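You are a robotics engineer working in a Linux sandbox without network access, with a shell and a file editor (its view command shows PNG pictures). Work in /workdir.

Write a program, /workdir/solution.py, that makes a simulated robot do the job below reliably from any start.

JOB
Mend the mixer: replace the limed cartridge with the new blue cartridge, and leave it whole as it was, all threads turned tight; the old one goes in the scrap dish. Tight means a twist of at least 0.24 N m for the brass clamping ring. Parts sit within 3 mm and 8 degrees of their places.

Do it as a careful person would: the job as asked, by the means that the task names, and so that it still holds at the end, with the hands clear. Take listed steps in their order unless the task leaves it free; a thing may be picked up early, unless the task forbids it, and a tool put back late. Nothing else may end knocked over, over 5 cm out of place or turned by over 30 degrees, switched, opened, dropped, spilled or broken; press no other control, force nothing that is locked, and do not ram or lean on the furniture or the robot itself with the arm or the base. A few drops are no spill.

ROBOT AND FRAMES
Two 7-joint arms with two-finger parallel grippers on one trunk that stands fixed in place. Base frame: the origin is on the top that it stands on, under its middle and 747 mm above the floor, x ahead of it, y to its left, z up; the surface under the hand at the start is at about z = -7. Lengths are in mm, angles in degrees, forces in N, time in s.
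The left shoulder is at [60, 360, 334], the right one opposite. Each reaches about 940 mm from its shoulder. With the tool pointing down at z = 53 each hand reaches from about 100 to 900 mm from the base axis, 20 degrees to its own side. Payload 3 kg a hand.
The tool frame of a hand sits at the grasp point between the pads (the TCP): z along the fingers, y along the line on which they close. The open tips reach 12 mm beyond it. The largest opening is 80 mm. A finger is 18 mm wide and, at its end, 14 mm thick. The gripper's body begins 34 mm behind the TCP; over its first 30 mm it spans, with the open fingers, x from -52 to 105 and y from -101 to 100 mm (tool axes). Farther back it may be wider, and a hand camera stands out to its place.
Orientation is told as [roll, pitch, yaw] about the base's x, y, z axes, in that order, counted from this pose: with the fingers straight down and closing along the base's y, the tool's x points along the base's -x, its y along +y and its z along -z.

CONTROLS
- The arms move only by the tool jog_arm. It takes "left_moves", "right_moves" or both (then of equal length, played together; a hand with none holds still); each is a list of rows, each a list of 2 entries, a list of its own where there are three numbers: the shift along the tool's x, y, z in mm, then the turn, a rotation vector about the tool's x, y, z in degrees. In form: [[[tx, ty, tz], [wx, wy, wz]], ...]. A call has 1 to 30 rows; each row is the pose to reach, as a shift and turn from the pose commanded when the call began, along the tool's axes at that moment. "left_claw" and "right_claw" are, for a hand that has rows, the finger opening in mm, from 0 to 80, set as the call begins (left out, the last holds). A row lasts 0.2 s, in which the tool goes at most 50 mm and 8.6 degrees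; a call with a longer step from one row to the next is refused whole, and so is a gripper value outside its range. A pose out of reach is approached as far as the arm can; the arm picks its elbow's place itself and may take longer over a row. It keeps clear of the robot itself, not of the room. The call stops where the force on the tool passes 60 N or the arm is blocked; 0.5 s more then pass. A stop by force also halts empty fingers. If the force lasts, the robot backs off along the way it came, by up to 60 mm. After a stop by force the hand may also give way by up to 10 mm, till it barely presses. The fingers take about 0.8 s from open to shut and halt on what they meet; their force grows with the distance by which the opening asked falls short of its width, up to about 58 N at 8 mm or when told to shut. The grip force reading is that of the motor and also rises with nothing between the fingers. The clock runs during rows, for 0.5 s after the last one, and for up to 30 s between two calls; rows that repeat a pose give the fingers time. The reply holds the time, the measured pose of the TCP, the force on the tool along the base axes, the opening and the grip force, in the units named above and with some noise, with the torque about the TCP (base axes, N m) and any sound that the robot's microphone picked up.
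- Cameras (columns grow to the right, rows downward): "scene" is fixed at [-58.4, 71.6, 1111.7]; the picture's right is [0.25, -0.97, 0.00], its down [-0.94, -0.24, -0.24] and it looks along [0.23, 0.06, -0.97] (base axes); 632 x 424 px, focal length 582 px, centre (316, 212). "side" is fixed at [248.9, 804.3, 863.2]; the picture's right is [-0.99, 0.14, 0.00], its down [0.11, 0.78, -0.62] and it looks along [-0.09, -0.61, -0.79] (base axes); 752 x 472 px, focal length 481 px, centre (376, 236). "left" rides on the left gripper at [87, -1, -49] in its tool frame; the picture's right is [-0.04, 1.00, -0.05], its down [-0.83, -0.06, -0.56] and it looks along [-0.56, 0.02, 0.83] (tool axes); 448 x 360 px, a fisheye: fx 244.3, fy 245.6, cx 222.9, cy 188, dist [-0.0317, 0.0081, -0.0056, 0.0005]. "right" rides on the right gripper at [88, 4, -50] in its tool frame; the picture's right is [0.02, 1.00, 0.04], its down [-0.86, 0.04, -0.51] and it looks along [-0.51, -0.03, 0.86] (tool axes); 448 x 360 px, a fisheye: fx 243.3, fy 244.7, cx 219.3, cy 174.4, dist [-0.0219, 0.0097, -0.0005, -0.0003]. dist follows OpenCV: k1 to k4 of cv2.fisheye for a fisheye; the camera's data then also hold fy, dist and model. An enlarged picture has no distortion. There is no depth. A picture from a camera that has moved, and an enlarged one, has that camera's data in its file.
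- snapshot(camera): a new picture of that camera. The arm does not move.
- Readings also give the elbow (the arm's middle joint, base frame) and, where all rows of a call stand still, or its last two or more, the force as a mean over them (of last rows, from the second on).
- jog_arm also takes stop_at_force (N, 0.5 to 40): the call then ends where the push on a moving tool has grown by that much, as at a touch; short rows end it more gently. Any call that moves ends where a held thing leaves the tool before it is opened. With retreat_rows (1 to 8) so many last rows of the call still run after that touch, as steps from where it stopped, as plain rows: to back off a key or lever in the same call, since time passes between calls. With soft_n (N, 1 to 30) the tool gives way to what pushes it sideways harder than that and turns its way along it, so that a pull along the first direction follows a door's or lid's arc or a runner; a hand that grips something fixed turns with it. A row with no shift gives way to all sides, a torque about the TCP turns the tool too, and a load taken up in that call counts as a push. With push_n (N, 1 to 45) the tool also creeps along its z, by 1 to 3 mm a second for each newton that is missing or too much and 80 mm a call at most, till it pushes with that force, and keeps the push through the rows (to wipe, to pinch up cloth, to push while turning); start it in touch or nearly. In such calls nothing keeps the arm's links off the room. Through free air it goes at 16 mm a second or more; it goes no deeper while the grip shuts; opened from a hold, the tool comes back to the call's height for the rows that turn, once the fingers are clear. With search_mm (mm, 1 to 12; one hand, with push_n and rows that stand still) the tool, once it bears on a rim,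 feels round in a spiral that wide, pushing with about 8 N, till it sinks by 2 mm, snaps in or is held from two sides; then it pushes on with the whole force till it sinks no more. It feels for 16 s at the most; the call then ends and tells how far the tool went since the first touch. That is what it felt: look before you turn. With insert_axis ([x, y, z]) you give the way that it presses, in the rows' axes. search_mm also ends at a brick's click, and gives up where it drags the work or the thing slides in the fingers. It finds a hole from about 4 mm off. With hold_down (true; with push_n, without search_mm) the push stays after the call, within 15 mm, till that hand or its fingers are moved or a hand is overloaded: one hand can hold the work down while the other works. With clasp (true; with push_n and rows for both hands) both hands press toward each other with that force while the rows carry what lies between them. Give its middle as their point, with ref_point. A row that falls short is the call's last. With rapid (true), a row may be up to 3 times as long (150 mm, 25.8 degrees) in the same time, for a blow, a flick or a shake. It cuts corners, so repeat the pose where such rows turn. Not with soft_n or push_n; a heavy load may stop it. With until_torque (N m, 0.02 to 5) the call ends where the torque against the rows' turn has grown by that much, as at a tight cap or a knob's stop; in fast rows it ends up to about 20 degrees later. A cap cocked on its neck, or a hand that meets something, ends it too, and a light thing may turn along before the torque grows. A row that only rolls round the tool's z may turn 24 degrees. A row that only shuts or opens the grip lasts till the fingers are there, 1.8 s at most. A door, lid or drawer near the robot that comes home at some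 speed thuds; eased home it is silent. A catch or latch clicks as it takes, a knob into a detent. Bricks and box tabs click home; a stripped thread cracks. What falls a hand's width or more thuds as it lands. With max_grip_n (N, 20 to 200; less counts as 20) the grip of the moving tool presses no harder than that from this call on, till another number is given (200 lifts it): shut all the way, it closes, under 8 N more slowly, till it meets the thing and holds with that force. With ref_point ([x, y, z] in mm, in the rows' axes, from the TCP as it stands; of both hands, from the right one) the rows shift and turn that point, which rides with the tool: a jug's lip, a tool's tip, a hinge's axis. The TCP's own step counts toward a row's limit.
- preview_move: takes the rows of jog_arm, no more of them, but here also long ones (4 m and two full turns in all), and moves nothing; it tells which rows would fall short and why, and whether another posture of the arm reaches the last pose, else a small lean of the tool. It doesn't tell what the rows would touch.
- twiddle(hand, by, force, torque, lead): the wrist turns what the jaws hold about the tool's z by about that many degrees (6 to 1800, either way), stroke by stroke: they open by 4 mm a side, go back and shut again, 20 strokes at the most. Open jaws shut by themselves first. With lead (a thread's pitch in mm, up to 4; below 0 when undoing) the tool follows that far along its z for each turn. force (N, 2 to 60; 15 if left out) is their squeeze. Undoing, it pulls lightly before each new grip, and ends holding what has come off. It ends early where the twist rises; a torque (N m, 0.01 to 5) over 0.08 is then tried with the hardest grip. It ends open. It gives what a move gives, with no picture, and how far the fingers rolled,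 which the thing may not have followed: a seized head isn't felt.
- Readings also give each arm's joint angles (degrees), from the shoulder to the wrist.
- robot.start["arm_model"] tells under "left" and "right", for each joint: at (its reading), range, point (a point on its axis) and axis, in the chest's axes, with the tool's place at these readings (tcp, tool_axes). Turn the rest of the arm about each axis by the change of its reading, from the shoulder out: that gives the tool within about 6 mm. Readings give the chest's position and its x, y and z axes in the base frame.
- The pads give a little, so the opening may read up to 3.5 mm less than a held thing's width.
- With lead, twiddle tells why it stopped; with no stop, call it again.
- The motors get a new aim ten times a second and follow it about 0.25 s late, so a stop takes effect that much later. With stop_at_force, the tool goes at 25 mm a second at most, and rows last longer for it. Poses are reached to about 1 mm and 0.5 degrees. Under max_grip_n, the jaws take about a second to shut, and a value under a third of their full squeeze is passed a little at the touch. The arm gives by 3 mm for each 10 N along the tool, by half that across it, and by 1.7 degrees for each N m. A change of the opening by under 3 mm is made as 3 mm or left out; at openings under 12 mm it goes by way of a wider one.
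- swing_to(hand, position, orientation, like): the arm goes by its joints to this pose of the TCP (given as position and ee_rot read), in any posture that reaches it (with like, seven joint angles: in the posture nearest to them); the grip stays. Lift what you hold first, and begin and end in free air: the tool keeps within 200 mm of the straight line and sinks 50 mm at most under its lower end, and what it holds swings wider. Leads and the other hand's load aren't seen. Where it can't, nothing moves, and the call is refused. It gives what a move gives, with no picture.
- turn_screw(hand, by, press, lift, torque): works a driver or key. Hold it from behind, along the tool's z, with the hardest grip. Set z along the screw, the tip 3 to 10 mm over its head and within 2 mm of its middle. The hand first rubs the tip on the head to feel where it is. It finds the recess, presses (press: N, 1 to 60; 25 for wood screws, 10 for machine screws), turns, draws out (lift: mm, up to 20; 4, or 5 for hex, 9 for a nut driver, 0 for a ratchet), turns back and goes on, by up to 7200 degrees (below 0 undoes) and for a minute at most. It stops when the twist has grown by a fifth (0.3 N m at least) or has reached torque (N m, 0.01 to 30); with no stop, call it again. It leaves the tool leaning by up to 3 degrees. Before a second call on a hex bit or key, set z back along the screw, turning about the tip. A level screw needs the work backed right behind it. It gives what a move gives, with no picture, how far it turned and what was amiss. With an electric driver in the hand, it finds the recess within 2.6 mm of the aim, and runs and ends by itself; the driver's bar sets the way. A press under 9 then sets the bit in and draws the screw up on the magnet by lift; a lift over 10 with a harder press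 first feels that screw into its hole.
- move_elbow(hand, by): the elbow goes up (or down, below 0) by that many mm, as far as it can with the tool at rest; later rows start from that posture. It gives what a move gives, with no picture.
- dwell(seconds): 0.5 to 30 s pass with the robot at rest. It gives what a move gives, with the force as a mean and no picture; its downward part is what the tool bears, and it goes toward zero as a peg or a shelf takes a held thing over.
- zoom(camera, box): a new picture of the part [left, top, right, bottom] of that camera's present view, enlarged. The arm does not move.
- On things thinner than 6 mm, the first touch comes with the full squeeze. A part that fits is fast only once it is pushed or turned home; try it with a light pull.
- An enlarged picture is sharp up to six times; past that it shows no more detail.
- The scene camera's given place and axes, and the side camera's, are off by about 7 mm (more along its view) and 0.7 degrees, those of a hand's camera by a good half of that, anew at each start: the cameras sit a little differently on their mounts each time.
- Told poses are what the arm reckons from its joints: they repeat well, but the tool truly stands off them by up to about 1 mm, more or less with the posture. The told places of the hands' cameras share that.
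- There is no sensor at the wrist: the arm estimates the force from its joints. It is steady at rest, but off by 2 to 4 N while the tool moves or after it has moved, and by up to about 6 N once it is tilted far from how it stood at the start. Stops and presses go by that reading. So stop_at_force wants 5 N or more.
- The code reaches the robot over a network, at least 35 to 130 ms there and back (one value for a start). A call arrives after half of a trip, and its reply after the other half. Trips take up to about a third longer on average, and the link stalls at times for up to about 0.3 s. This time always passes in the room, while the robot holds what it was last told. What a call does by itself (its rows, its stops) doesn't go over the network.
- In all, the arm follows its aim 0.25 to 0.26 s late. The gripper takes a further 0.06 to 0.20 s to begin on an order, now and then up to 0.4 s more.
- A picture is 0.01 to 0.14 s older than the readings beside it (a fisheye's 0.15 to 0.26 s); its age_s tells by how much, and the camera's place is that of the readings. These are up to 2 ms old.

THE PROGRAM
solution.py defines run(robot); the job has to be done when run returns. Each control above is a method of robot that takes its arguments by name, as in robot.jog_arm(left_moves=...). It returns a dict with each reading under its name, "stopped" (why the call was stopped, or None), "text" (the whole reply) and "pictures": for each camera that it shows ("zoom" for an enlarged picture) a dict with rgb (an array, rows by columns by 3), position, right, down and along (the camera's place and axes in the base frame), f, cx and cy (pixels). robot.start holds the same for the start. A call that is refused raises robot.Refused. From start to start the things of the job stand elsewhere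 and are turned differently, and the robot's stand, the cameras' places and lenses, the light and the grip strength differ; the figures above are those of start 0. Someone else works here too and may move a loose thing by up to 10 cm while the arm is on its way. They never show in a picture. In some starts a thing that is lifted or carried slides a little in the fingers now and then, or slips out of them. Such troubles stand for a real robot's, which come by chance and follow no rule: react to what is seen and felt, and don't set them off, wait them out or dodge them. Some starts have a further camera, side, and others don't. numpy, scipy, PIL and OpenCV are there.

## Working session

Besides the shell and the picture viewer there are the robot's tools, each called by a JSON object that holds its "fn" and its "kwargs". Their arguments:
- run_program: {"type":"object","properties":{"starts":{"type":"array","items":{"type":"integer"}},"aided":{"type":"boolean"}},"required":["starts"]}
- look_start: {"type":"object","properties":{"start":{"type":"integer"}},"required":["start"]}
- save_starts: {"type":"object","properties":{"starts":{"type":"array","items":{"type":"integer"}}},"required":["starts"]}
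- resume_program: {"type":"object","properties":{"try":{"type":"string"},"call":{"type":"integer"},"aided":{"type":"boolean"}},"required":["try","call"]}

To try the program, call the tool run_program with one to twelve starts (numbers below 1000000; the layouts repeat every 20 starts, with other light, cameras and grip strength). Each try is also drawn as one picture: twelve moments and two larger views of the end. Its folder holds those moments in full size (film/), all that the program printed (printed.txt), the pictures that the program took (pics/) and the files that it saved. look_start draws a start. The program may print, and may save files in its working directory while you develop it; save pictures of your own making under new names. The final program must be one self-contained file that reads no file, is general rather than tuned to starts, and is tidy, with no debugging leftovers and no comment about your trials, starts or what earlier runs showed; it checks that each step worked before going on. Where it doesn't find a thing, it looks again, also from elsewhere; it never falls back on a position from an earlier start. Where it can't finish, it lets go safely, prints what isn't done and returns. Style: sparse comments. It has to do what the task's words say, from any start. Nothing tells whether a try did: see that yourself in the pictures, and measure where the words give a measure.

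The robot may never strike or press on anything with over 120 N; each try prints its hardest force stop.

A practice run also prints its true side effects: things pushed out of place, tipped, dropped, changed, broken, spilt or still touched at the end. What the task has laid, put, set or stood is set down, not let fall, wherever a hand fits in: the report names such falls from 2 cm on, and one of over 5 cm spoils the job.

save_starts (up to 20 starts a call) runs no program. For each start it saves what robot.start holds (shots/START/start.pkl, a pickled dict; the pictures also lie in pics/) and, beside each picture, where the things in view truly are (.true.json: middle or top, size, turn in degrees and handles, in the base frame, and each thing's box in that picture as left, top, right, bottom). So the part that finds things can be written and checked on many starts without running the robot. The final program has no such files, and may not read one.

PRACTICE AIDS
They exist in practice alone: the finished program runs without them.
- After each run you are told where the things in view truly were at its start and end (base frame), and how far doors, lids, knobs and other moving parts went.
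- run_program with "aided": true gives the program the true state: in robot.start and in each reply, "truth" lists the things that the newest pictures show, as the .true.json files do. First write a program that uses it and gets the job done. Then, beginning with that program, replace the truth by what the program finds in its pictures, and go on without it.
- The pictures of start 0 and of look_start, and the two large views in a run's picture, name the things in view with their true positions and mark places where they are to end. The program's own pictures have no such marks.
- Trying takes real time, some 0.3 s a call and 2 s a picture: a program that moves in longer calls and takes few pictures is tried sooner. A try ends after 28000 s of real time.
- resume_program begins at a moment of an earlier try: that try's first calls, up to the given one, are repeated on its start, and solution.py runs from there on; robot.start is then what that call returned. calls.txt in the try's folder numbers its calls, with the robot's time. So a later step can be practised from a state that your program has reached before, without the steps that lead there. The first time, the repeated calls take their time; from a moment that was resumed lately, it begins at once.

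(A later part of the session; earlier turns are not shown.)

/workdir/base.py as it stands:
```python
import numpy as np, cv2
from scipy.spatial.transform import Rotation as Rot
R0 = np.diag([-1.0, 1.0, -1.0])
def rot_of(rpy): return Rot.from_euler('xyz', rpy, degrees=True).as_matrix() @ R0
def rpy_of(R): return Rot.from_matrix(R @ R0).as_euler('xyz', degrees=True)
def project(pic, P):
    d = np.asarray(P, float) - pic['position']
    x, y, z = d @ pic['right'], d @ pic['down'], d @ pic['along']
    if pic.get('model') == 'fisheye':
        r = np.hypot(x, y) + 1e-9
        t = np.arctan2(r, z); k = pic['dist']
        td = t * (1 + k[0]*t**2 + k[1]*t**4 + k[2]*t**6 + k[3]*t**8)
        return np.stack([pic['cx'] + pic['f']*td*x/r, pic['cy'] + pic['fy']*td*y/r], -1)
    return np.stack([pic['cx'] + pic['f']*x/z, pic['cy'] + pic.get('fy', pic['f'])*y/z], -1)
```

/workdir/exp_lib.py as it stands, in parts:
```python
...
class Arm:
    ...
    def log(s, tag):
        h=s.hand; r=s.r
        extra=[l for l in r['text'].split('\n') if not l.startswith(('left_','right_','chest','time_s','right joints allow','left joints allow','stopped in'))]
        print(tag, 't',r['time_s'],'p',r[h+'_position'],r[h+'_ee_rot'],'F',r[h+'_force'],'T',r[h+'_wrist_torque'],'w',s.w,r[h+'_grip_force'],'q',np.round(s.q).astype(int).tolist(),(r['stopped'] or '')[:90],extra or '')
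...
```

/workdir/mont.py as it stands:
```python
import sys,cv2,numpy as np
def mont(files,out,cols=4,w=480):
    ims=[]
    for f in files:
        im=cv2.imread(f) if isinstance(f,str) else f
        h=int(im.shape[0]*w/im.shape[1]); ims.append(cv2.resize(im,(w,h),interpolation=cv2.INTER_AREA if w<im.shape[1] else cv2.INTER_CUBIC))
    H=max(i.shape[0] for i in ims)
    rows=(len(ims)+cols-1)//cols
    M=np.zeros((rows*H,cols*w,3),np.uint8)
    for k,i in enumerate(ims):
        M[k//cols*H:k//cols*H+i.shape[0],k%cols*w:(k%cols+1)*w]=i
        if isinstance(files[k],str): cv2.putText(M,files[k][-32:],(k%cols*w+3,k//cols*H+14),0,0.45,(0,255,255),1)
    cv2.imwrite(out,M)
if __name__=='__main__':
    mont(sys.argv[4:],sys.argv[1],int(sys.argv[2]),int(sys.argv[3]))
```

View /tmp/m.png

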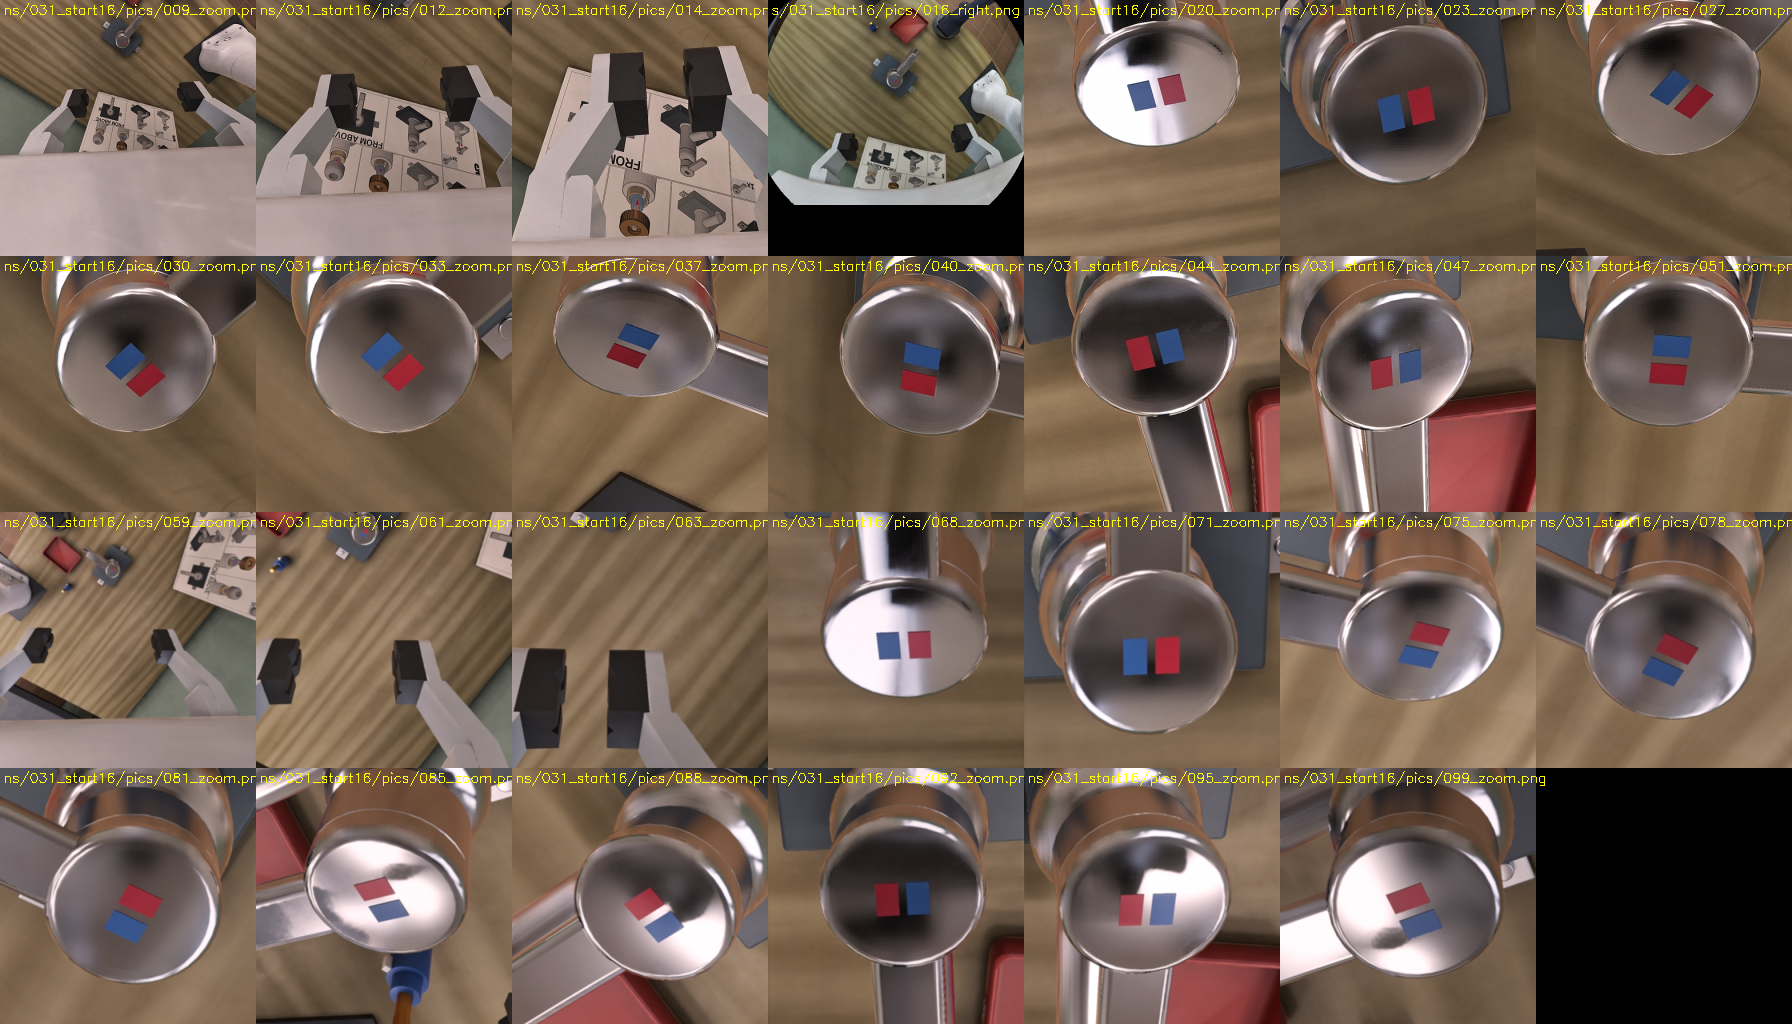

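```bash
cd /workdir && cat > ba.py <<'E'
import pickle,numpy as np,cv2,itertools
from base import *
from scipy.optimize import least_squares
np.set_printoptions(precision=2,suppress=True,linewidth=200)
def blobs(mask,amin):
    n,l,st,c=cv2.connectedComponentsWithStats(cv2.morphologyEx(mask.astype(np.uint8),cv2.MORPH_OPEN,np.ones((3,3))))
    return [(c[i],st[i,4]) for i in range(1,n) if st[i,4]>amin]
def marks(pic):
    im=cv2.GaussianBlur(pic['rgb'].astype(np.float32),(0,0),1)+4
    r,g,b=im[...,0],im[...,1],im[...,2]
    Rb=blobs((r>1.8*g)&(b>0.85*g),200); Bb=blobs((b>1.35*r)&(b>1.15*g),200)
    best=None
    for cr,ar in Rb:
        for cb,ab in Bb:
            s=abs(np.log(ar/ab))+abs(np.linalg.norm(cr-cb)/np.sqrt(ar)-1)
            if best is None or s<best[0]: best=(s,cr,cb)
    return best
def solve(D,mount,c0,prior=True):
    t0,M0=mount
    def res(x):
        t=t0+x[:3]; M=Rot.from_rotvec(x[3:6],degrees=True).as_matrix()@M0; out=[]
        for d in D:
            MM=d['R']@M; p=dict(d['pic']); p.update(position=d['p']+d['R']@t,right=MM[:,0],down=MM[:,1],along=MM[:,2])
            e=np.array([x[9],x[10],0]); uv=project(p,np.array([x[6:9]+e,x[6:9]-e]))
            out.append(((uv-np.array(d['m'][1:]))*np.linalg.norm(x[6:9]-p['position'])/p['f']).ravel()/0.2)
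        return np.concatenate(out+[x[:3]/4,x[3:6]/.4])
    r=least_squares(res,np.r_[np.zeros(6),c0,0,3])
    cov=np.linalg.inv(r.jac.T@r.jac)
    return r.x,np.sqrt(np.mean(r.fun[:-6]**2))*.2,np.sqrt(np.diag(cov))
if __name__=='__main__':
  for s in (16,10,19,12):
    X=pickle.load(open(f'runs/031_start{s}/data.pkl','rb')); T=X['T']
    c=np.array(T['chrome shroud']['centre']); c[2]=T['mixer lever']['foot_top_z'][1]
    for h in ('right','left'):
        D=[d for d in X['D'] if d['tag']=='marks' and d['hand']==h]
        if not D: continue
        t0,M0=X['mount'][h]
        for d in D:
            d['m']=marks(d['pic']); p=d['pic']
            MM=np.array([p['right'],p['down'],p['along']]).T
            R=MM@M0.T; pp=p['position']-R@t0
            d['dp']=pp-d['p']; d['R']=R; d['p']=pp
        x,rms,sd=solve(D,X['mount'][h],c)
        print(s,h,'truth',c,T['mixer lever']['yaw'],T['mixer lever']['size'],'mount',t0)
        print('   all',x,'rms %.2f'%rms,'sd',sd[:9],'yaw %.1f sep %.2f'%(np.degrees(np.arctan2(x[10],x[9]))-180,np.hypot(x[9],x[10])))
        for sub in ([0,4,7],[0,4,7,2],[0,4,7,2,5],[0,1,4,5,7,8]):
            x,rms,sd=solve([D[i] for i in sub],X['mount'][h],c); print('   sub',x,'rms %.2f'%rms,'sd',sd[6:9])
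        print('   dp',np.abs([d['dp'] for d in D]).max(0))
E
python3 ba.py
```

```text
16 right truth [294.   3. 165.] -83.0 [40.0, 108.0, 27.0] mount [ 87.2  -1.5 -46.2]
   all [ -3.6   -2.35  -6.17   0.09  -0.1   -0.26 294.     3.57 164.91  -0.46   3.6 ] rms 0.11 sd [0.33 0.3  0.35 0.1  0.12 0.1  0.06 0.06 0.33] yaw -82.8 sep 3.63
   sub [ -3.12  -1.34  -3.57   0.42  -0.09   0.02 294.46   3.47 160.88  -0.47   3.63] rms 0.03 sd [0.48 0.1  3.82]
   sub [ -2.96  -1.37  -6.47   0.17  -0.16   0.29 294.03   3.51 164.47  -0.44   3.62] rms 0.04 sd [0.17 0.1  1.4 ]
   sub [ -4.18  -1.6   -6.7    0.13   0.05   0.12 293.92   3.54 165.69  -0.44   3.58] rms 0.06 sd [0.1  0.09 0.71]
   sub [ -3.98  -2.13  -6.17   0.21   0.03  -0.32 294.     3.51 164.74  -0.48   3.59] rms 0.04 sd [0.07 0.07 0.42]
   dp [0.43 0.35 0.38]
16 left truth [294.   3. 165.] -83.0 [40.0, 108.0, 27.0] mount [ 89.29   3.47 -48.71]
   all [  2.03   0.24   2.23   0.13   0.     0.16 294.22   3.3  165.4   -0.46   3.59] rms 0.10 sd [0.32 0.31 0.33 0.1  0.13 0.11 0.06 0.06 0.31] yaw -82.6 sep 3.62
   sub [  1.55   0.11   1.91   0.2    0.05  -0.   294.07   3.26 166.15  -0.49   3.55] rms 0.04 sd [0.48 0.1  3.65]
   sub [  1.78   0.26   1.02   0.26  -0.01   0.04 293.96   3.25 167.13  -0.49   3.56] rms 0.04 sd [0.32 0.1  2.2 ]
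   sub [  2.68   0.09   2.34   0.11  -0.18   0.08 294.25   3.28 165.16  -0.49   3.6 ] rms 0.05 sd [0.12 0.09 0.72]
   sub [  1.73  -0.22   2.78   0.11   0.04  -0.13 294.25   3.32 164.9   -0.48   3.58] rms 0.07 sd [0.08 0.07 0.43]
   dp [0.43 0.44 0.45]Traceback (most recent call last):
  File "/workdir/ba.py", line 43, in <module>
    x,rms,sd=solve(D,X['mount'][h],c)
             ~~~~~^^^^^^^^^^^^^^^^^^^
  File "/workdir/ba.py", line 27, in solve
    r=least_squares(res,np.r_[np.zeros(6),c0,0,3])
    return func(*args, **kwargs)
    vector_fun = VectorFunction(
        fun_wrapped,
    ...<6 lines>...
        workers=workers
    )
    self._update_fun()
    ~~~~~~~~~~~~~~~~^^
    self.f = self.fun_wrapped(xp_copy(self.x))
             ~~~~~~~~~~~~~~~~^^^^^^^^^^^^^^^^^
    return np.atleast_1d(self.fun(x))
                         ~~~~~~~~^^^
    return self.f(x, *self.args, **self.kwargs)
           ~~~~~~^^^^^^^^^^^^^^^^^^^^^^^^^^^^^^
  File "/workdir/ba.py", line 25, in res
    out.append(((uv-np.array(d['m'][1:]))*np.linalg.norm(x[6:9]-p['position'])/p['f']).ravel()/0.2)
                             ~~~~~~^^^^
TypeError: 'NoneType' object is not subscriptable
```

```bash
cd /workdir && python3 mont.py /tmp/m.png 9 200 $(ls runs/031_start10/pics/*.png runs/031_start19/pics/*.png| grep -v /000_)
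```

```text
(no output)
```

View /tmp/m.png

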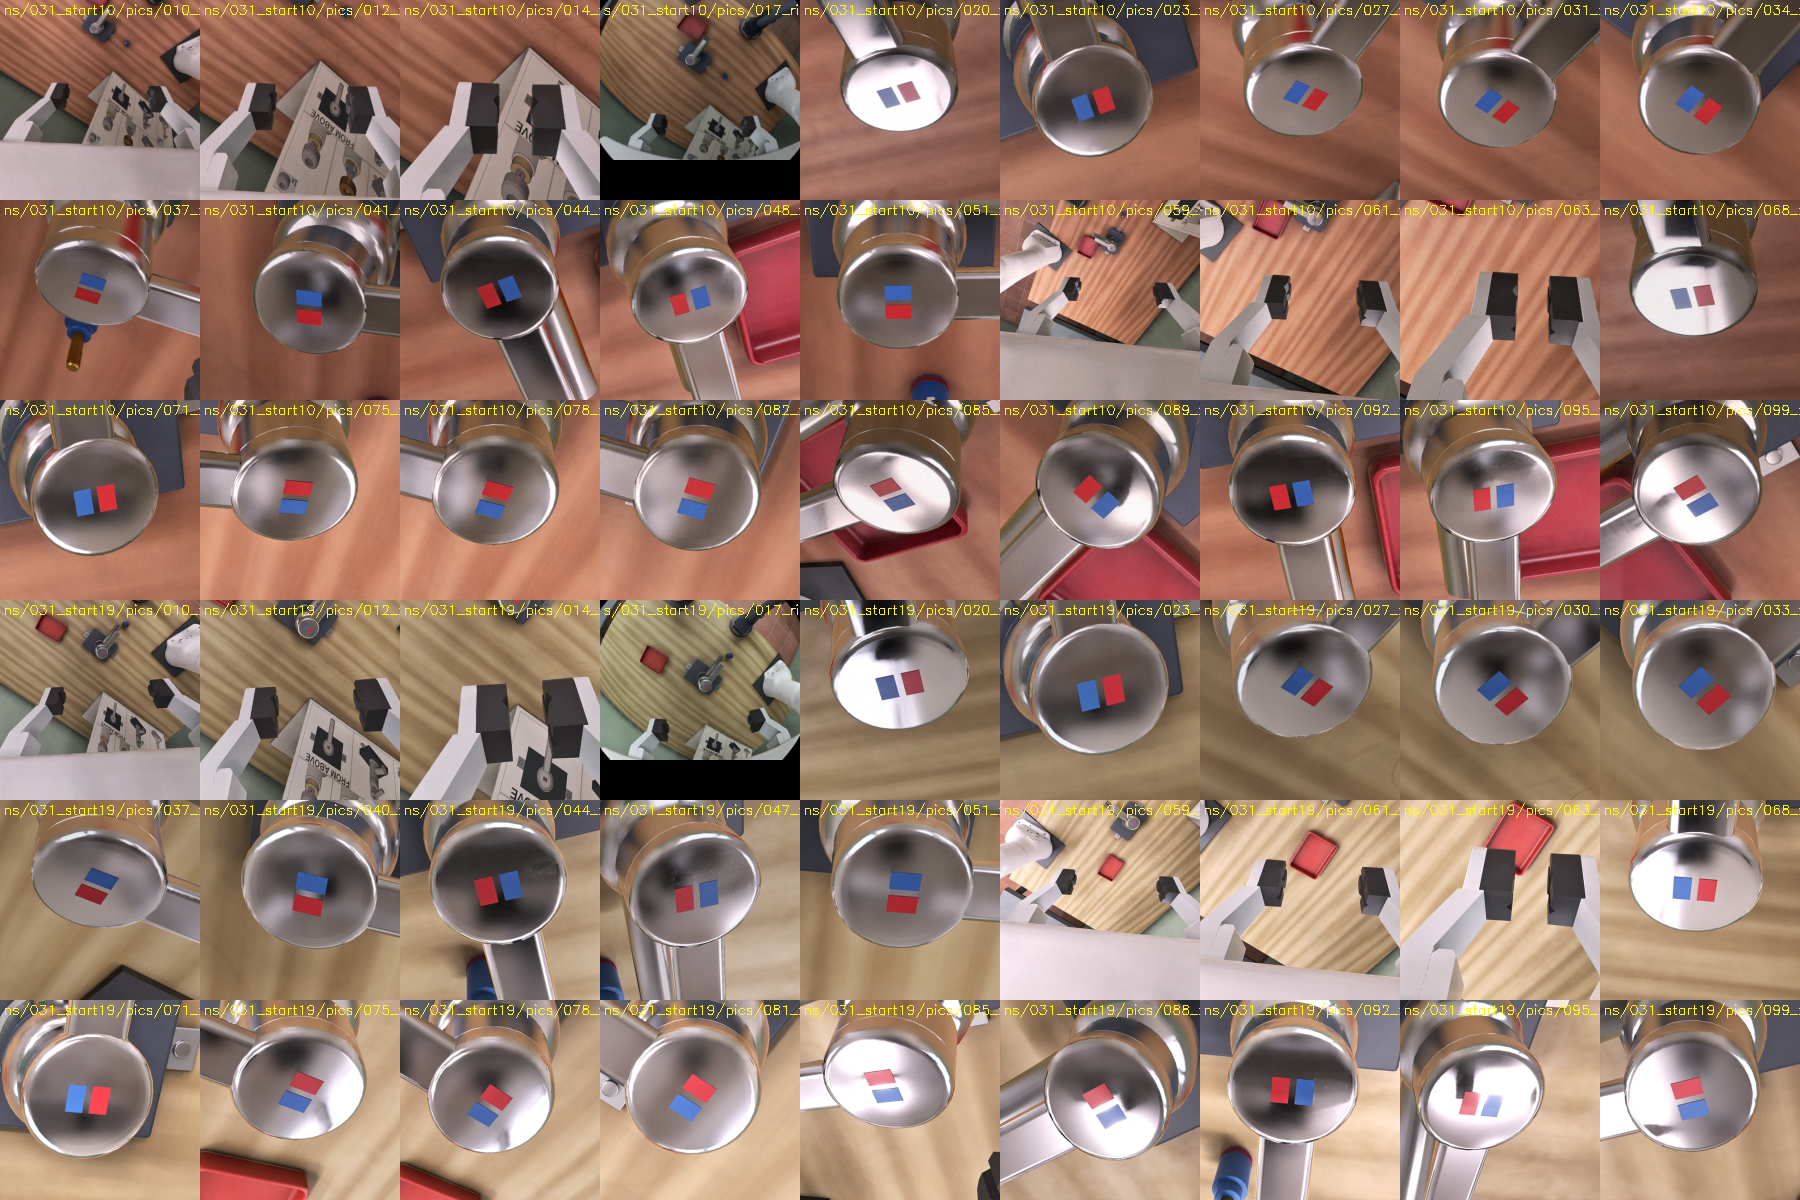

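```bash
cd /workdir && python3 mont.py /tmp/m.png 5 400 $(for i in $(seq 0 19); do ls shots/$i/pics/*scene.png; done) && python3 - <<'E'
import pickle
for s in (0,5,9):
    d=pickle.load(open(f'shots/{s}/start.pkl','rb'))
    print(d['chest position'], d['arm_model']['right'] if s==0 else str(d['arm_model']['right'])[:200])
E
```

```text
[0.0, -0.0, 334.0] {'at': [31.11, -3.29, 5.98, 120.45, 0.37, 62.82, 36.91], 'range': [[-164.0, 164.0], [-99.0, 99.0], [-164.0, 164.0], [6.0, 174.0], [-164.0, 164.0], [-33.0, 179.0], [-209.0, 119.0]], 'point': [[60.0, -360.0, 0.0], [60.0, -360.0, 0.0], [44.5, -369.4, 315.5], [110.2, -319.7, 320.2], [413.1, -91.5, 218.2], [413.1, -91.5, 218.2], [483.5, -38.6, 111.2]], 'axis': [[0.0, 0.0, 1.0], [-0.5167, 0.8562, 0.0], [-0.0491, -0.0296, 0.9984], [-0.603, 0.7977, -0.006], [0.7113, 0.5342, -0.4569], [-0.6006, 0.7995, -0.0002], [0.0001, -0.0002, -1.0]], 'slides': [False, False, False, False, False, False, False], 'tcp': [483.5, -38.6, 11.2], 'tool_axes': [[-1.0, -0.0001, -0.0001], [-0.0001, 1.0, -0.0002], [0.0001, -0.0002, -1.0]]}
[-0.1, -0.1, 334.1] {'at': [16.73, 14.22, 5.19, 96.69, -1.29, 69.12, 22.16], 'range': [[-164.0, 164.0], [-99.0, 99.0], [-164.0, 164.0], [6.0, 174.0], [-164.0, 164.0], [-33.0, 179.0], [-209.0, 119.0]], 'point': [[60.0, -3
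[-0.0, 0.1, 333.9] {'at': [-3.57, -14.08, 0.28, 134.33, 0.04, 59.72, -3.45], 'range': [[-164.0, 164.0], [-99.0, 99.0], [-164.0, 164.0], [6.0, 174.0], [-164.0, 164.0], [-33.0, 179.0], [-209.0, 119.0]], 'point': [[60.0, -
```

View /tmp/m.png

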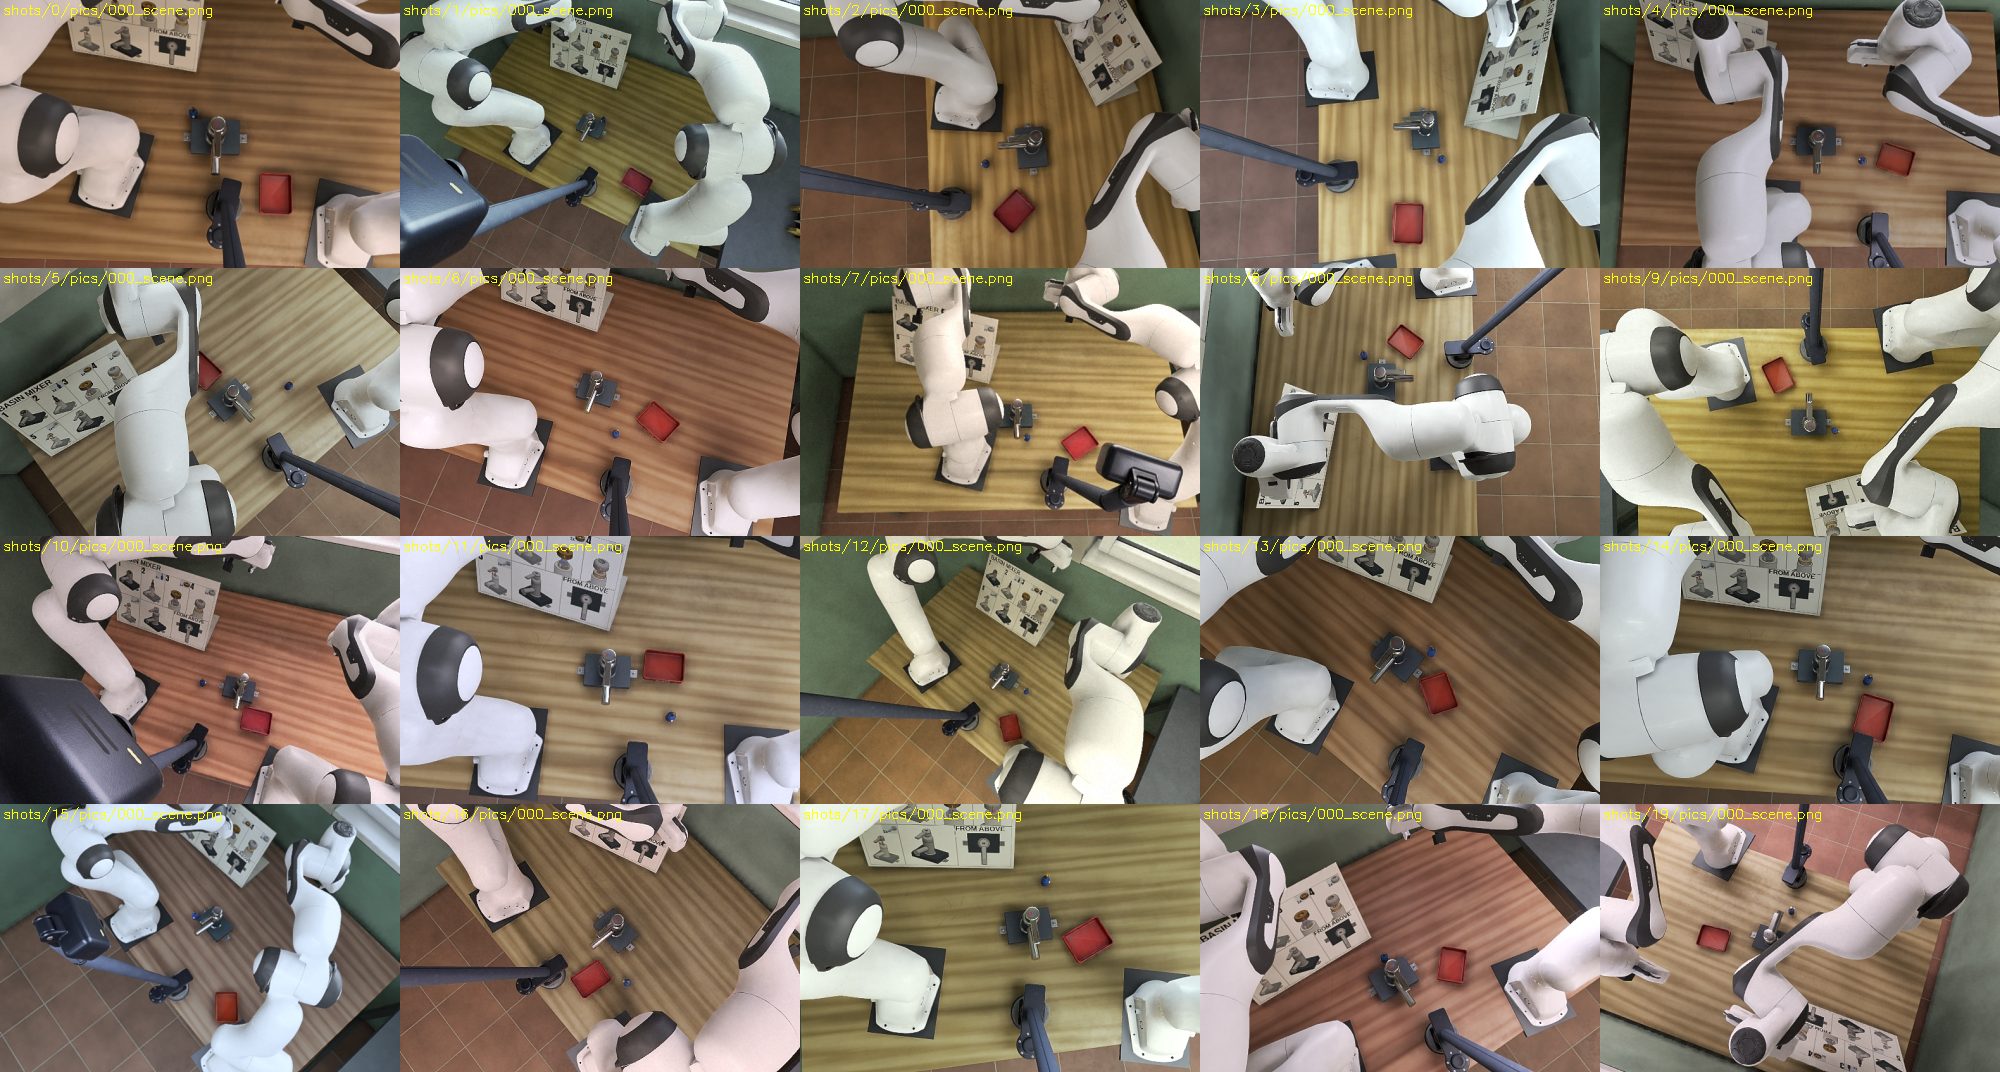

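```bash
mkdir -p /workdir/src && cd /workdir && df -h . | tail -1 && du -sh runs && cat > src/a_geom.py <<'E'
"""Replace the cartridge of a basin mixer. Lengths are in mm, angles in degrees, forces in N."""
from dataclasses import dataclass, field

import cv2
import numpy as np
from scipy.optimize import least_squares
from scipy.spatial.transform import Rotation

UP = np.array([0.0, 0.0, 1.0])
FINGERS_DOWN = np.diag([-1.0, 1.0, -1.0])
PALM, TIPS = 34.0, 12.0


class Trouble(Exception):
    """A step did not work."""


def wrap(angle):
    return (angle + 180.0) % 360.0 - 180.0


def length(v):
    return np.linalg.norm(v, axis=-1)


def unit(v):
    return v / (length(v)[..., None] + 1e-12)


def heading(v):
    return np.degrees(np.arctan2(v[1], v[0]))


def toward(angle):
    return np.array([np.cos(np.radians(angle)), np.sin(np.radians(angle)), 0.0])


def at_height(p, z):
    return np.array([p[0], p[1], z], float)


def turn(rotvec):
    return Rotation.from_rotvec(rotvec, degrees=True).as_matrix()


def rotvec_of(R):
    return Rotation.from_matrix(R).as_rotvec(degrees=True)


def swing(a, b):
    """The shortest rotation vector that takes direction a to direction b."""
    axis = np.cross(a, b)
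    return unit(axis) * np.degrees(np.arctan2(length(axis), a @ b))


def down(yaw, pitch=0.0, roll=0.0):
    """Tool axes; a positive pitch leans the hand away from its camera's side."""
    return Rotation.from_euler('xyz', [roll, pitch, yaw], degrees=True).as_matrix() @ FINGERS_DOWN


def grid(centre, half, step):
    """Level square of points; x grows with the column, y with the row."""
    ticks = np.arange(-round(half / step), round(half / step) + 1) * step
    x, y = np.meshgrid(ticks, ticks)
    return np.stack([x, y, 0 * x], -1) + np.asarray(centre, float)


class View:
    """A picture with its camera."""

    def __init__(self, picture):
        self.lens = picture
        self.rgb = picture['rgb']
        self.eye = np.array(picture['position'], float)
        self.axes = np.array([picture['right'], picture['down'], picture['along']], float).T
        self.tool = None
        self.opening = None

    def mounted(self, mount):
        p, R = self.tool
        self.eye, self.axes = p + R @ mount[0], R @ mount[1]
        return self

    def project(self, points):
        lens = self.lens
        local = (np.asarray(points, float) - self.eye) @ self.axes
        xy, z = local[..., :2], local[..., 2]
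        if lens.get('model') == 'fisheye':
            radius = length(xy) + 1e-9
            t = np.arctan2(radius, np.maximum(z, 1e-3))
            gain = t * np.polyval([*lens['dist'][::-1], 1.0], t * t) / radius
        else:
            gain = 1.0 / np.maximum(z, 1e-3)
        return xy * gain[..., None] * [lens['f'], lens.get('fy', lens['f'])] + [lens['cx'], lens['cy']]

    def inside(self, uv):
        rows, columns = self.rgb.shape[:2]
        return (uv > 1).all(-1) & (uv < [columns - 2, rows - 2]).all(-1)

    def sample(self, points, image=None):
        """Picture values at a 2-D array of points, and which of these are in the picture."""
        uv = self.project(points).astype(np.float32)
        image = self.rgb.astype(np.float32) if image is None else image
        return cv2.remap(image, uv, None, cv2.INTER_LINEAR, borderMode=cv2.BORDER_REPLICATE), self.inside(uv)

    def pixels_per_mm(self, point):
        a, b = self.project([point, point + self.axes[:, 0]])
        return float(length(a - b))

    def smoothed(self, point, mm):
        sigma = np.clip(mm * self.pixels_per_mm(point), 0.6, 12.0)
        return cv2.GaussianBlur(self.rgb.astype(np.float32), (0, 0), sigma)

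E
cat > src/b_arm.py <<'E'

class Arm:
    STILL = [[0.0, 0.0, 0.0], [0.0, 0.0, 0.0]]

    def __init__(self, robot, hand):
        self.robot, self.hand = robot, hand
        self.side = 1 if hand == 'left' else -1
        self.shoulder = at_height(robot.start['arm_model'][hand]['point'][0], 0.0)
        self.read(robot.start)
        self.lens = robot.start['pictures'][hand]
        told = View(self.lens)
        self.told_mount = self.mount = (self.R.T @ (told.eye - self.p), self.R.T @ told.axes)
        self.calibrated = False

    def read(self, reply):
        self.reply = reply
        self.p = np.array(reply[self.hand + '_position'], float)
        roll, pitch, yaw = reply[self.hand + '_ee_rot']
        self.R = down(yaw, pitch, roll)
        self.force = np.array(reply[self.hand + '_force'], float)
        self.width = reply[self.hand + '_grip_width']
        self.joints = np.array(reply[self.hand + '_joint angles'], float)
        self.stopped = reply['stopped']
        self.heard = str(reply.get('heard', ''))

    def jog(self, rows, claw=None, **options):
        options[self.hand + '_moves'] = rows
        if claw is not None:
            options[self.hand + '_claw'] = float(np.clip(claw, 0, 80))
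        self.read(self.robot.jog_arm(**options))

    def wait(self, rows=1, claw=None, **options):
        self.jog([self.STILL] * rows, claw, **options)

    @staticmethod
    def rows(origin, poses):
        p0, R0 = origin
        return [[(R0.T @ (p - p0)).tolist(), rotvec_of(R0.T @ R).tolist()] for p, R in poses]

    def follow(self, poses, claw=None, **options):
        """Pass through the poses; False if the arm was stopped on the way."""
        origin = self.p, self.R
        for first in range(0, len(poses), 30):
            chunk = poses[first:first + 30]
            self.jog(self.rows(origin, chunk), claw, **options)
            if self.stopped:
                return False
            origin, claw = chunk[-1], None
        return True

    def shift(self, by, step=25.0, claw=None, **options):
        count = max(1, int(np.ceil(length(by) / step)))
        return self.follow([(self.p + by * k / count, self.R) for k in range(1, count + 1)], claw, **options)

    def polar(self, p, R):
        """A pose as bearing and distance from the shoulder, height, wrist angle from mid-range, and lean."""
        lean = swing(-UP, R[:, 2])
        yaw = heading(-(turn(-lean) @ R)[:, 0])
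        out = p - self.shoulder
        return np.array([heading(out), length(out[:2]), p[2], wrap(yaw - self.mid_yaw(p)), *lean[:2]])

    def pose_of(self, polar):
        p = self.shoulder + polar[1] * toward(polar[0]) + polar[2] * UP
        return p, turn([*polar[4:], 0.0]) @ down(polar[3] + self.mid_yaw(p))

    def mid_yaw(self, p):
        return heading(p - self.shoulder) - 45.0 * self.side

    def route(self, p, R, over=None, step=40.0):
        """Poses round the shoulder that keep the wrist in range, by way of the height over."""
        corners = [self.polar(self.p, self.R), self.polar(p, R)]
        if over is not None:
            raised = [np.r_[c[:2], max(c[2], over), c[3:]] for c in corners]
            corners = [corners[0], *raised, corners[1]]
        poses = []
        for a, b in zip(corners, corners[1:]):
            d = b - a
            way = length([np.radians(d[0]) * max(a[1], b[1]), d[1], d[2]])
            angle = length([d[0] + d[3], 1.3 * d[4], 1.3 * d[5]])
            count = int(np.ceil(max(way / step, angle / 7.5)))
            poses += [self.pose_of(a + d * k / count) for k in range(1, count + 1)]
        return poses + [(p, R)]

    def reaches(self, p, R, over=None):
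        if abs(self.polar(p, R)[3]) > 155:
            return False
        poses = self.route(p, R, over)
        poses = poses[::-int(np.ceil(len(poses) / 15))][::-1]
        rows = {self.hand + '_moves': self.rows((self.p, self.R), poses)}
        try:
            return 'fall short' not in self.robot.preview_move(**rows)['text']
        except self.robot.Refused:
            return False

    def miss(self, p, R):
        return max(length(p - self.p), length(rotvec_of(self.R.T @ R)))

    def go(self, p, R=None, over=None, claw=None, step=40.0, within=3.0):
        """A move through free air."""
        R = self.R if R is None else R
        for _ in range(3):
            self.follow(self.route(p, R, over if self.miss(p, R) > 5 else None, step), claw)
            if self.miss(p, R) < within:
                return
        if self.miss(p, R) > max(within, 3.0):
            raise Trouble(f'the {self.hand} hand cannot get to {np.round(p)}')

    def view_of(self, picture):
        view = View(picture)
        R = view.axes @ self.told_mount[1].T
        view.tool, view.opening = (view.eye - R @ self.told_mount[0], R), self.width
        return view.mounted(self.mount)

    def snapshot(self):
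        return self.view_of(self.robot.snapshot(camera=self.hand)['pictures'][self.hand])

    def look(self, point, size):
        camera = View(self.lens)
        camera.tool = self.p, self.R
        return self.view_of(enlarge(self.robot, self.hand, camera.mounted(self.mount), point, size))


def enlarge(robot, name, camera, point, size):
    """An enlarged picture, about size mm wide, round a point."""
    rows, columns = camera.rgb.shape[:2]
    half = np.clip(camera.lens['f'] * np.arctan(size / 2 / length(point - camera.eye)), 16, rows / 2)
    u, v = np.clip(camera.project(point), half, [columns - half, rows - half])
    box = [float(edge) for edge in (u - half, v - half, u + half, v + half)]
    return robot.zoom(camera=name, box=box)['pictures']['zoom']

E
cat > src/c_marks.py <<'E'

# The red and the blue mark on the lever's cap: distance from the axis, half width, half length.
MARK = (3.62, 2.75, 4.55)


def mark_shapes(offsets, handle, scale, soft):
    across, along = offsets @ toward(handle - 90) / scale, offsets @ toward(handle) / scale

    def band(t, half):
        return 0.5 - 0.5 * np.tanh((np.abs(t) - half) / soft)

    return [band(across - sign * MARK[0], MARK[1]) * band(along, MARK[2]) for sign in (1, -1)]


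def warmth(rgb):
    return (rgb[..., 0] - rgb[..., 2]) / (rgb.sum(-1) + 40.0)


def find_marks(view, centre, half, scale=1.0):
    """Best match of the cap's marks at the height of centre: score, place, the handle's heading."""
    points = grid(centre, half + 11, 1.0)
    rgb, seen = view.sample(points, view.smoothed(centre, 0.4))
    image = (warmth(rgb) * seen).astype(np.float32)
    spread = np.sqrt(np.maximum(cv2.blur(image ** 2, (23, 23)) - cv2.blur(image, (23, 23)) ** 2, 0) + 0.012 ** 2)
    best = (0.0, centre, 0.0)
    for handle in range(0, 360, 15):
        red, blue = mark_shapes(grid(np.zeros(3), 11, 1.0), handle, scale, 1.0)
        pattern = ((red - blue) / (red - blue).std() / red.size).astype(np.float32)
        match = (cv2.filter2D(image, -1, pattern) / spread)[11:-11, 11:-11]
        row, column = np.unravel_index(match.argmax(), match.shape)
        if match[row, column] > best[0]:
            best = (float(match[row, column]), points[row + 11, column + 11], float(handle))
    return best


def fit_marks(view, centre, handle, scale):
    """Middles of the red and the blue mark in the picture."""
    points = grid(centre, 11, 0.25)
    rgb = view.sample(points, view.smoothed(centre, 0.25))[0]
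    tint = (rgb[..., 0] - rgb[..., 2]).ravel()
    offsets = (points - centre).reshape(-1, 3)

    def misfit(x):
        red, blue = mark_shapes(offsets - [x[0], x[1], 0], x[2], x[3], 0.5)
        basis = np.column_stack([red, blue, np.ones_like(red), offsets[:, :2]])
        return basis @ np.linalg.lstsq(basis, tint, rcond=None)[0] - tint

    x = least_squares(misfit, [0, 0, handle, scale], x_scale=[1, 1, 10, 0.1], max_nfev=25).x
    across = MARK[0] * x[3] * toward(x[2] - 90)
    return view.project(centre + [x[0], x[1], 0] + np.array([across, -across]))


def solve_mount(told, sightings, cap, handle):
    """Adjust the camera's mount to views of the marks: mount, cap, handle, scale, and each view's misfit."""
    def mount_of(x):
        return told[0] + x[:3], turn(x[3:6]) @ told[1]

    def misfit(x):
        across = MARK[0] * x[10] * toward(x[9] - 90)
        marks = x[6:9] + np.array([across, -across])
        errors = [(view.mounted(mount_of(x)).project(marks) - uv) / view.pixels_per_mm(cap) for view, uv in sightings]
        return np.r_[np.ravel(errors) / 0.2, x[:3] / 4.0, x[3:6] / 0.4, (x[6:9] - cap) / 20.0]

    fit = least_squares(misfit, np.r_[np.zeros(6), cap, handle, 1.0])
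    errors = 0.2 * np.abs(fit.fun[:-9]).reshape(-1, 4).max(1)
    return mount_of(fit.x), fit.x[6:9], fit.x[9], fit.x[10], errors

E
cat > t_marks.py <<'E'
import pickle,time
for f in ('a_geom','b_arm','c_marks'): exec(open(f'src/{f}.py').read())
np.set_printoptions(precision=2,suppress=True,linewidth=200)
for s in (16,10,19,12):
    X=pickle.load(open(f'runs/031_start{s}/data.pkl','rb')); T=X['T']
    c=np.array(T['chrome shroud']['centre']); c[2]=T['mixer lever']['foot_top_z'][1]; tz=T['blue cartridge']['foot_top_z'][0]
    for h in ('right','left'):
        D=[d for d in X['D'] if d['tag']=='marks' and d['hand']==h]
        told=X['mount'][h]; S=[]; sc=[]; dims=[]
        t=time.time()
        for d in D:
            v=View(d['pic']); R=v.axes@told[1].T; v.tool=(v.eye-R@told[0],R)
            score,p,hd=find_marks(v,c,25); sc.append(score)
            S.append((v,fit_marks(v,p,hd,1.0)))
        m,cap,hd,scale,err=solve_mount(told,S,c,hd)
        for v,uv in S:
            pts=grid(cap,11,.25); rgb=v.sample(pts,v.smoothed(cap,.25))[0]; tint=(rgb[...,0]-rgb[...,2]).ravel(); off=(pts-cap).reshape(-1,3)
            M0=MARK
            def mis(x):
                global MARK
                MARK=x[2:]; r,b=mark_shapes(off-[x[0],x[1],0],hd,(c[2]-tz)/168,.5); B=np.c_[r,b,np.ones_like(r),off[:,:2]]
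                return B@np.linalg.lstsq(B,tint,rcond=None)[0]-tint
            dims.append(least_squares(mis,[0,0,*M0]).x[2:]); MARK=M0
        print(s,h,c,T['mixer lever']['yaw']+270,'%.3f'%((c[2]-tz)/168),'|',cap,'%.1f %.3f'%(hd,scale),err.max().round(2),np.array(sc).min().round(2),np.median(dims,0),np.std(dims,0),'%.1fs'%(time.time()-t))
E
python3 t_marks.py
```

```text
/dev/vda        252G  1.8G   80G   3% /
294M	runs
16 right [294.   3. 165.] 187.0 1.000 | [294.     3.55 165.02] 187.3 0.965 0.19 0.88 [3.64 2.66 4.21] [0.01 0.03 0.02] 0.8s
16 left [294.   3. 165.] 187.0 1.000 | [294.23   3.31 165.73] 187.5 0.961 0.19 0.93 [3.61 2.64 4.18] [0.01 0.03 0.03] 0.7s
10 right [303. -49. 148.] 195.0 0.911 | [303.54 -48.89 147.88] 195.0 0.873 0.16 0.83 [3.6  2.64 4.18] [0.01 0.04 0.04] 0.8s
10 left [303. -49. 148.] 195.0 0.911 | [303.61 -48.77 147.6 ] 194.9 0.873 0.21 0.91 [3.6  2.62 4.18] [0.01 0.03 0.02] 0.8s
19 right [310.  47. 164.] 187.0 1.018 | [309.64  47.31 164.04] 187.2 0.985 0.18 0.93 [3.64 2.66 4.21] [0.01 0.02 0.02] 0.7s
19 left [310.  47. 164.] 187.0 1.018 | [309.48  47.26 164.71] 187.3 0.973 0.24 0.87 [3.61 2.62 4.19] [0.03 0.07 0.07] 0.7s
12 right [284.  53. 144.] 194.0 0.917 | [283.64  54.15 144.6 ] 193.3 0.882 0.22 0.88 [3.62 2.64 4.19] [0.01 0.02 0.02] 0.7s
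12 left [284.  53. 144.] 194.0 0.917 | [283.97  53.24 144.27] 193.8 0.882 0.28 0.83 [3.61 2.63 4.2 ] [0.01 0.03 0.03] 0.7s
```

```bash
cd /workdir && sed -i 's/MARK = (3.62, 2.75, 4.55)/MARK = (3.62, 2.64, 4.2)/' src/c_marks.py && python3 t_marks.py | cut -c1-110 && cat > src/z_dev.py <<'E'

# ---------------------------------------------------------------- DEV ONLY
import pickle, sys, traceback, time
np.set_printoptions(precision=1, suppress=True, linewidth=220)
DEV = dict(views=[], truth={}, log=[], n=0, t=0)
def _who():
    f = sys._getframe(2); out = []
    while f and len(out) < 4:
        if f.f_code.co_qualname.startswith(('Job.', 'Bench.', 'Hands.', 'dev_')): out.append(f.f_code.co_name)
        f = f.f_back
    return '<'.join(out)
class Spy:
    def __init__(s, robot):
        s._r = robot; s.start = robot.start; s.Refused = robot.Refused; s._note(robot.start)
    def _note(s, r):
        ch = []
        for t in r.get('truth', []):
            t = {k: v for k, v in t.items() if k not in ('box', 'boxes')}
            if DEV['truth'].get(t['name']) != t:
                ch.append('%s %s y%s t%s z%s' % (t['name'], t.get('centre', t.get('top')), t.get('yaw'), t.get('tilt'), t.get('foot_top_z')))
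            DEV['truth'][t['name']] = t
        return ch
    def __getattr__(s, name):
        def call(**kw):
            who = _who(); DEV['n'] += 1
            try: r = getattr(s._r, name)(**kw)
            except s.Refused as e:
                DEV['log'].append(f"{DEV['n']} {who} {name} REFUSED {e}"); raise
            ch = s._note(r); line = f"{DEV['n']} {who} {name}"
            hands = [h for h in ('left', 'right') if h + '_moves' in kw or kw.get('hand') == h]
            if name == 'preview_move': line += ' ' + hands[0] + ' ' + r['text'][:150].replace('\n', ' ')
            else:
                for h in hands:
                    DEV['t'] = r['time_s']
                    o = {k: (round(v, 1) if isinstance(v, float) else v) for k, v in kw.items() if 'moves' not in k}
                    line += f" {h[0]} t{r['time_s']} {o or ''} p{r[h+'_position']} {r[h+'_ee_rot']} F{r[h+'_force']} Tz{r[h+'_wrist_torque'][2]} w{r[h+'_grip_width']}/{r[h+'_grip_force']} q{np.round(r[h+'_joint angles']).astype(int).tolist()} {(r['stopped'] or '')[:100]} {r.get('heard','')}"
            DEV['log'].append(line)
            for c in ch: DEV['log'].append('        T ' + c)
            return r
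        return call
_view_init = View.__init__
def _vi(self, picture):
    _view_init(self, picture)
    if sys._getframe(1).f_code.co_name not in ('look', '__init__'):
        DEV['views'].append((_who(), DEV['n'], dict(DEV['truth']), self.__dict__))
View.__init__ = _vi
def dbg(*a):
    print(*a); DEV['log'].append('#### ' + ' '.join(map(str, a)))
_run = globals().get('dev_run', globals().get('run'))
def run(robot):
    try: _run(Spy(robot))
    except Exception: dbg(traceback.format_exc()[-1500:])
    open('log.txt', 'w').write('\n'.join(DEV['log']) + '\n')
    pickle.dump([(w, n, t, {k: d[k] for k in ('lens', 'eye', 'axes', 'tool', 'opening')}) for w, n, t, d in DEV['views']], open('views.pkl', 'wb'))
    print('calls', DEV['n'], 'time', DEV['t'])
E
cat > e.py <<'E'

def dev_run(robot):
    A={h:Arm(robot,h) for h in ('left','right')}
    for a in A.values(): a.go(np.array([400,450*a.side,480.]),down(0),over=460)
    mid=np.array([270,60,155.])
    scene=View(robot.snapshot(camera='scene')['pictures']['scene'])
    v=View(enlarge(robot,'scene',scene,mid,480))
    T=DEV['truth']; c=at_height(T['chrome shroud']['centre'],T['mixer lever']['foot_top_z'][1])
    f=find_marks(v,mid,230); dbg('scene %.2f'%f[0],f[1]-c,v.rgb.shape)
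    a=A['right']
    for p,yaw in (((330,-90,420),35),((300,170,420),55)):
        a.go(np.array(p,float),down(yaw,22))
        a.snapshot()
        m=at_height((270,p[1]-10),155); f=find_marks(a.look(m,340),m,170); dbg('hand %.2f'%f[0],f[1]-c)
    a.go(np.array([400,450*a.side,480.]),down(0))
    tz=T['blue cartridge']['foot_top_z'][0]
    for name,p in (('dish',T['scrap dish']['top']),('blue',T['blue cartridge']['centre'])):
        p=at_height(p,tz+60)
        for a in A.values():
            az=heading(p-a.shoulder); r=length((p-a.shoulder)[:2])
            dbg(name,a.hand,'r%d'%r,[(dy,pi) for dy,pi in ((0,0),(90*a.side,0),(-90*a.side,0),(180,0),(0,25),(0,-25)) if a.reaches(p,down(az+dy,pi),over=250)])
E
cat src/a_geom.py src/b_arm.py src/c_marks.py e.py src/z_dev.py > solution.py
```

```text
16 right [294.   3. 165.] 187.0 1.000 | [294.     3.56 165.09] 187.3 1.002 0.19 0.89 [3.64 2.66 4.2 ] [0.01 0.
16 left [294.   3. 165.] 187.0 1.000 | [294.22   3.31 165.7 ] 187.5 0.997 0.19 0.93 [3.62 2.64 4.18] [0.01 0.0
10 right [303. -49. 148.] 195.0 0.911 | [303.54 -48.88 147.91] 195.0 0.905 0.16 0.86 [3.6  2.64 4.18] [0.01 0.
10 left [303. -49. 148.] 195.0 0.911 | [303.61 -48.78 147.57] 194.9 0.906 0.21 0.92 [3.6  2.62 4.18] [0.01 0.0
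19 right [310.  47. 164.] 187.0 1.018 | [309.64  47.31 164.09] 187.2 1.021 0.17 0.93 [3.64 2.66 4.21] [0.01 0.
19 left [310.  47. 164.] 187.0 1.018 | [309.46  47.23 164.66] 187.2 1.010 0.22 0.88 [3.61 2.62 4.19] [0.03 0.0
12 right [284.  53. 144.] 194.0 0.917 | [283.64  54.14 144.63] 193.3 0.915 0.23 0.9 [3.62 2.64 4.19] [0.01 0.0
12 left [284.  53. 144.] 194.0 0.917 | [283.98  53.23 144.25] 193.7 0.914 0.27 0.86 [3.61 2.63 4.21] [0.01 0.0
```

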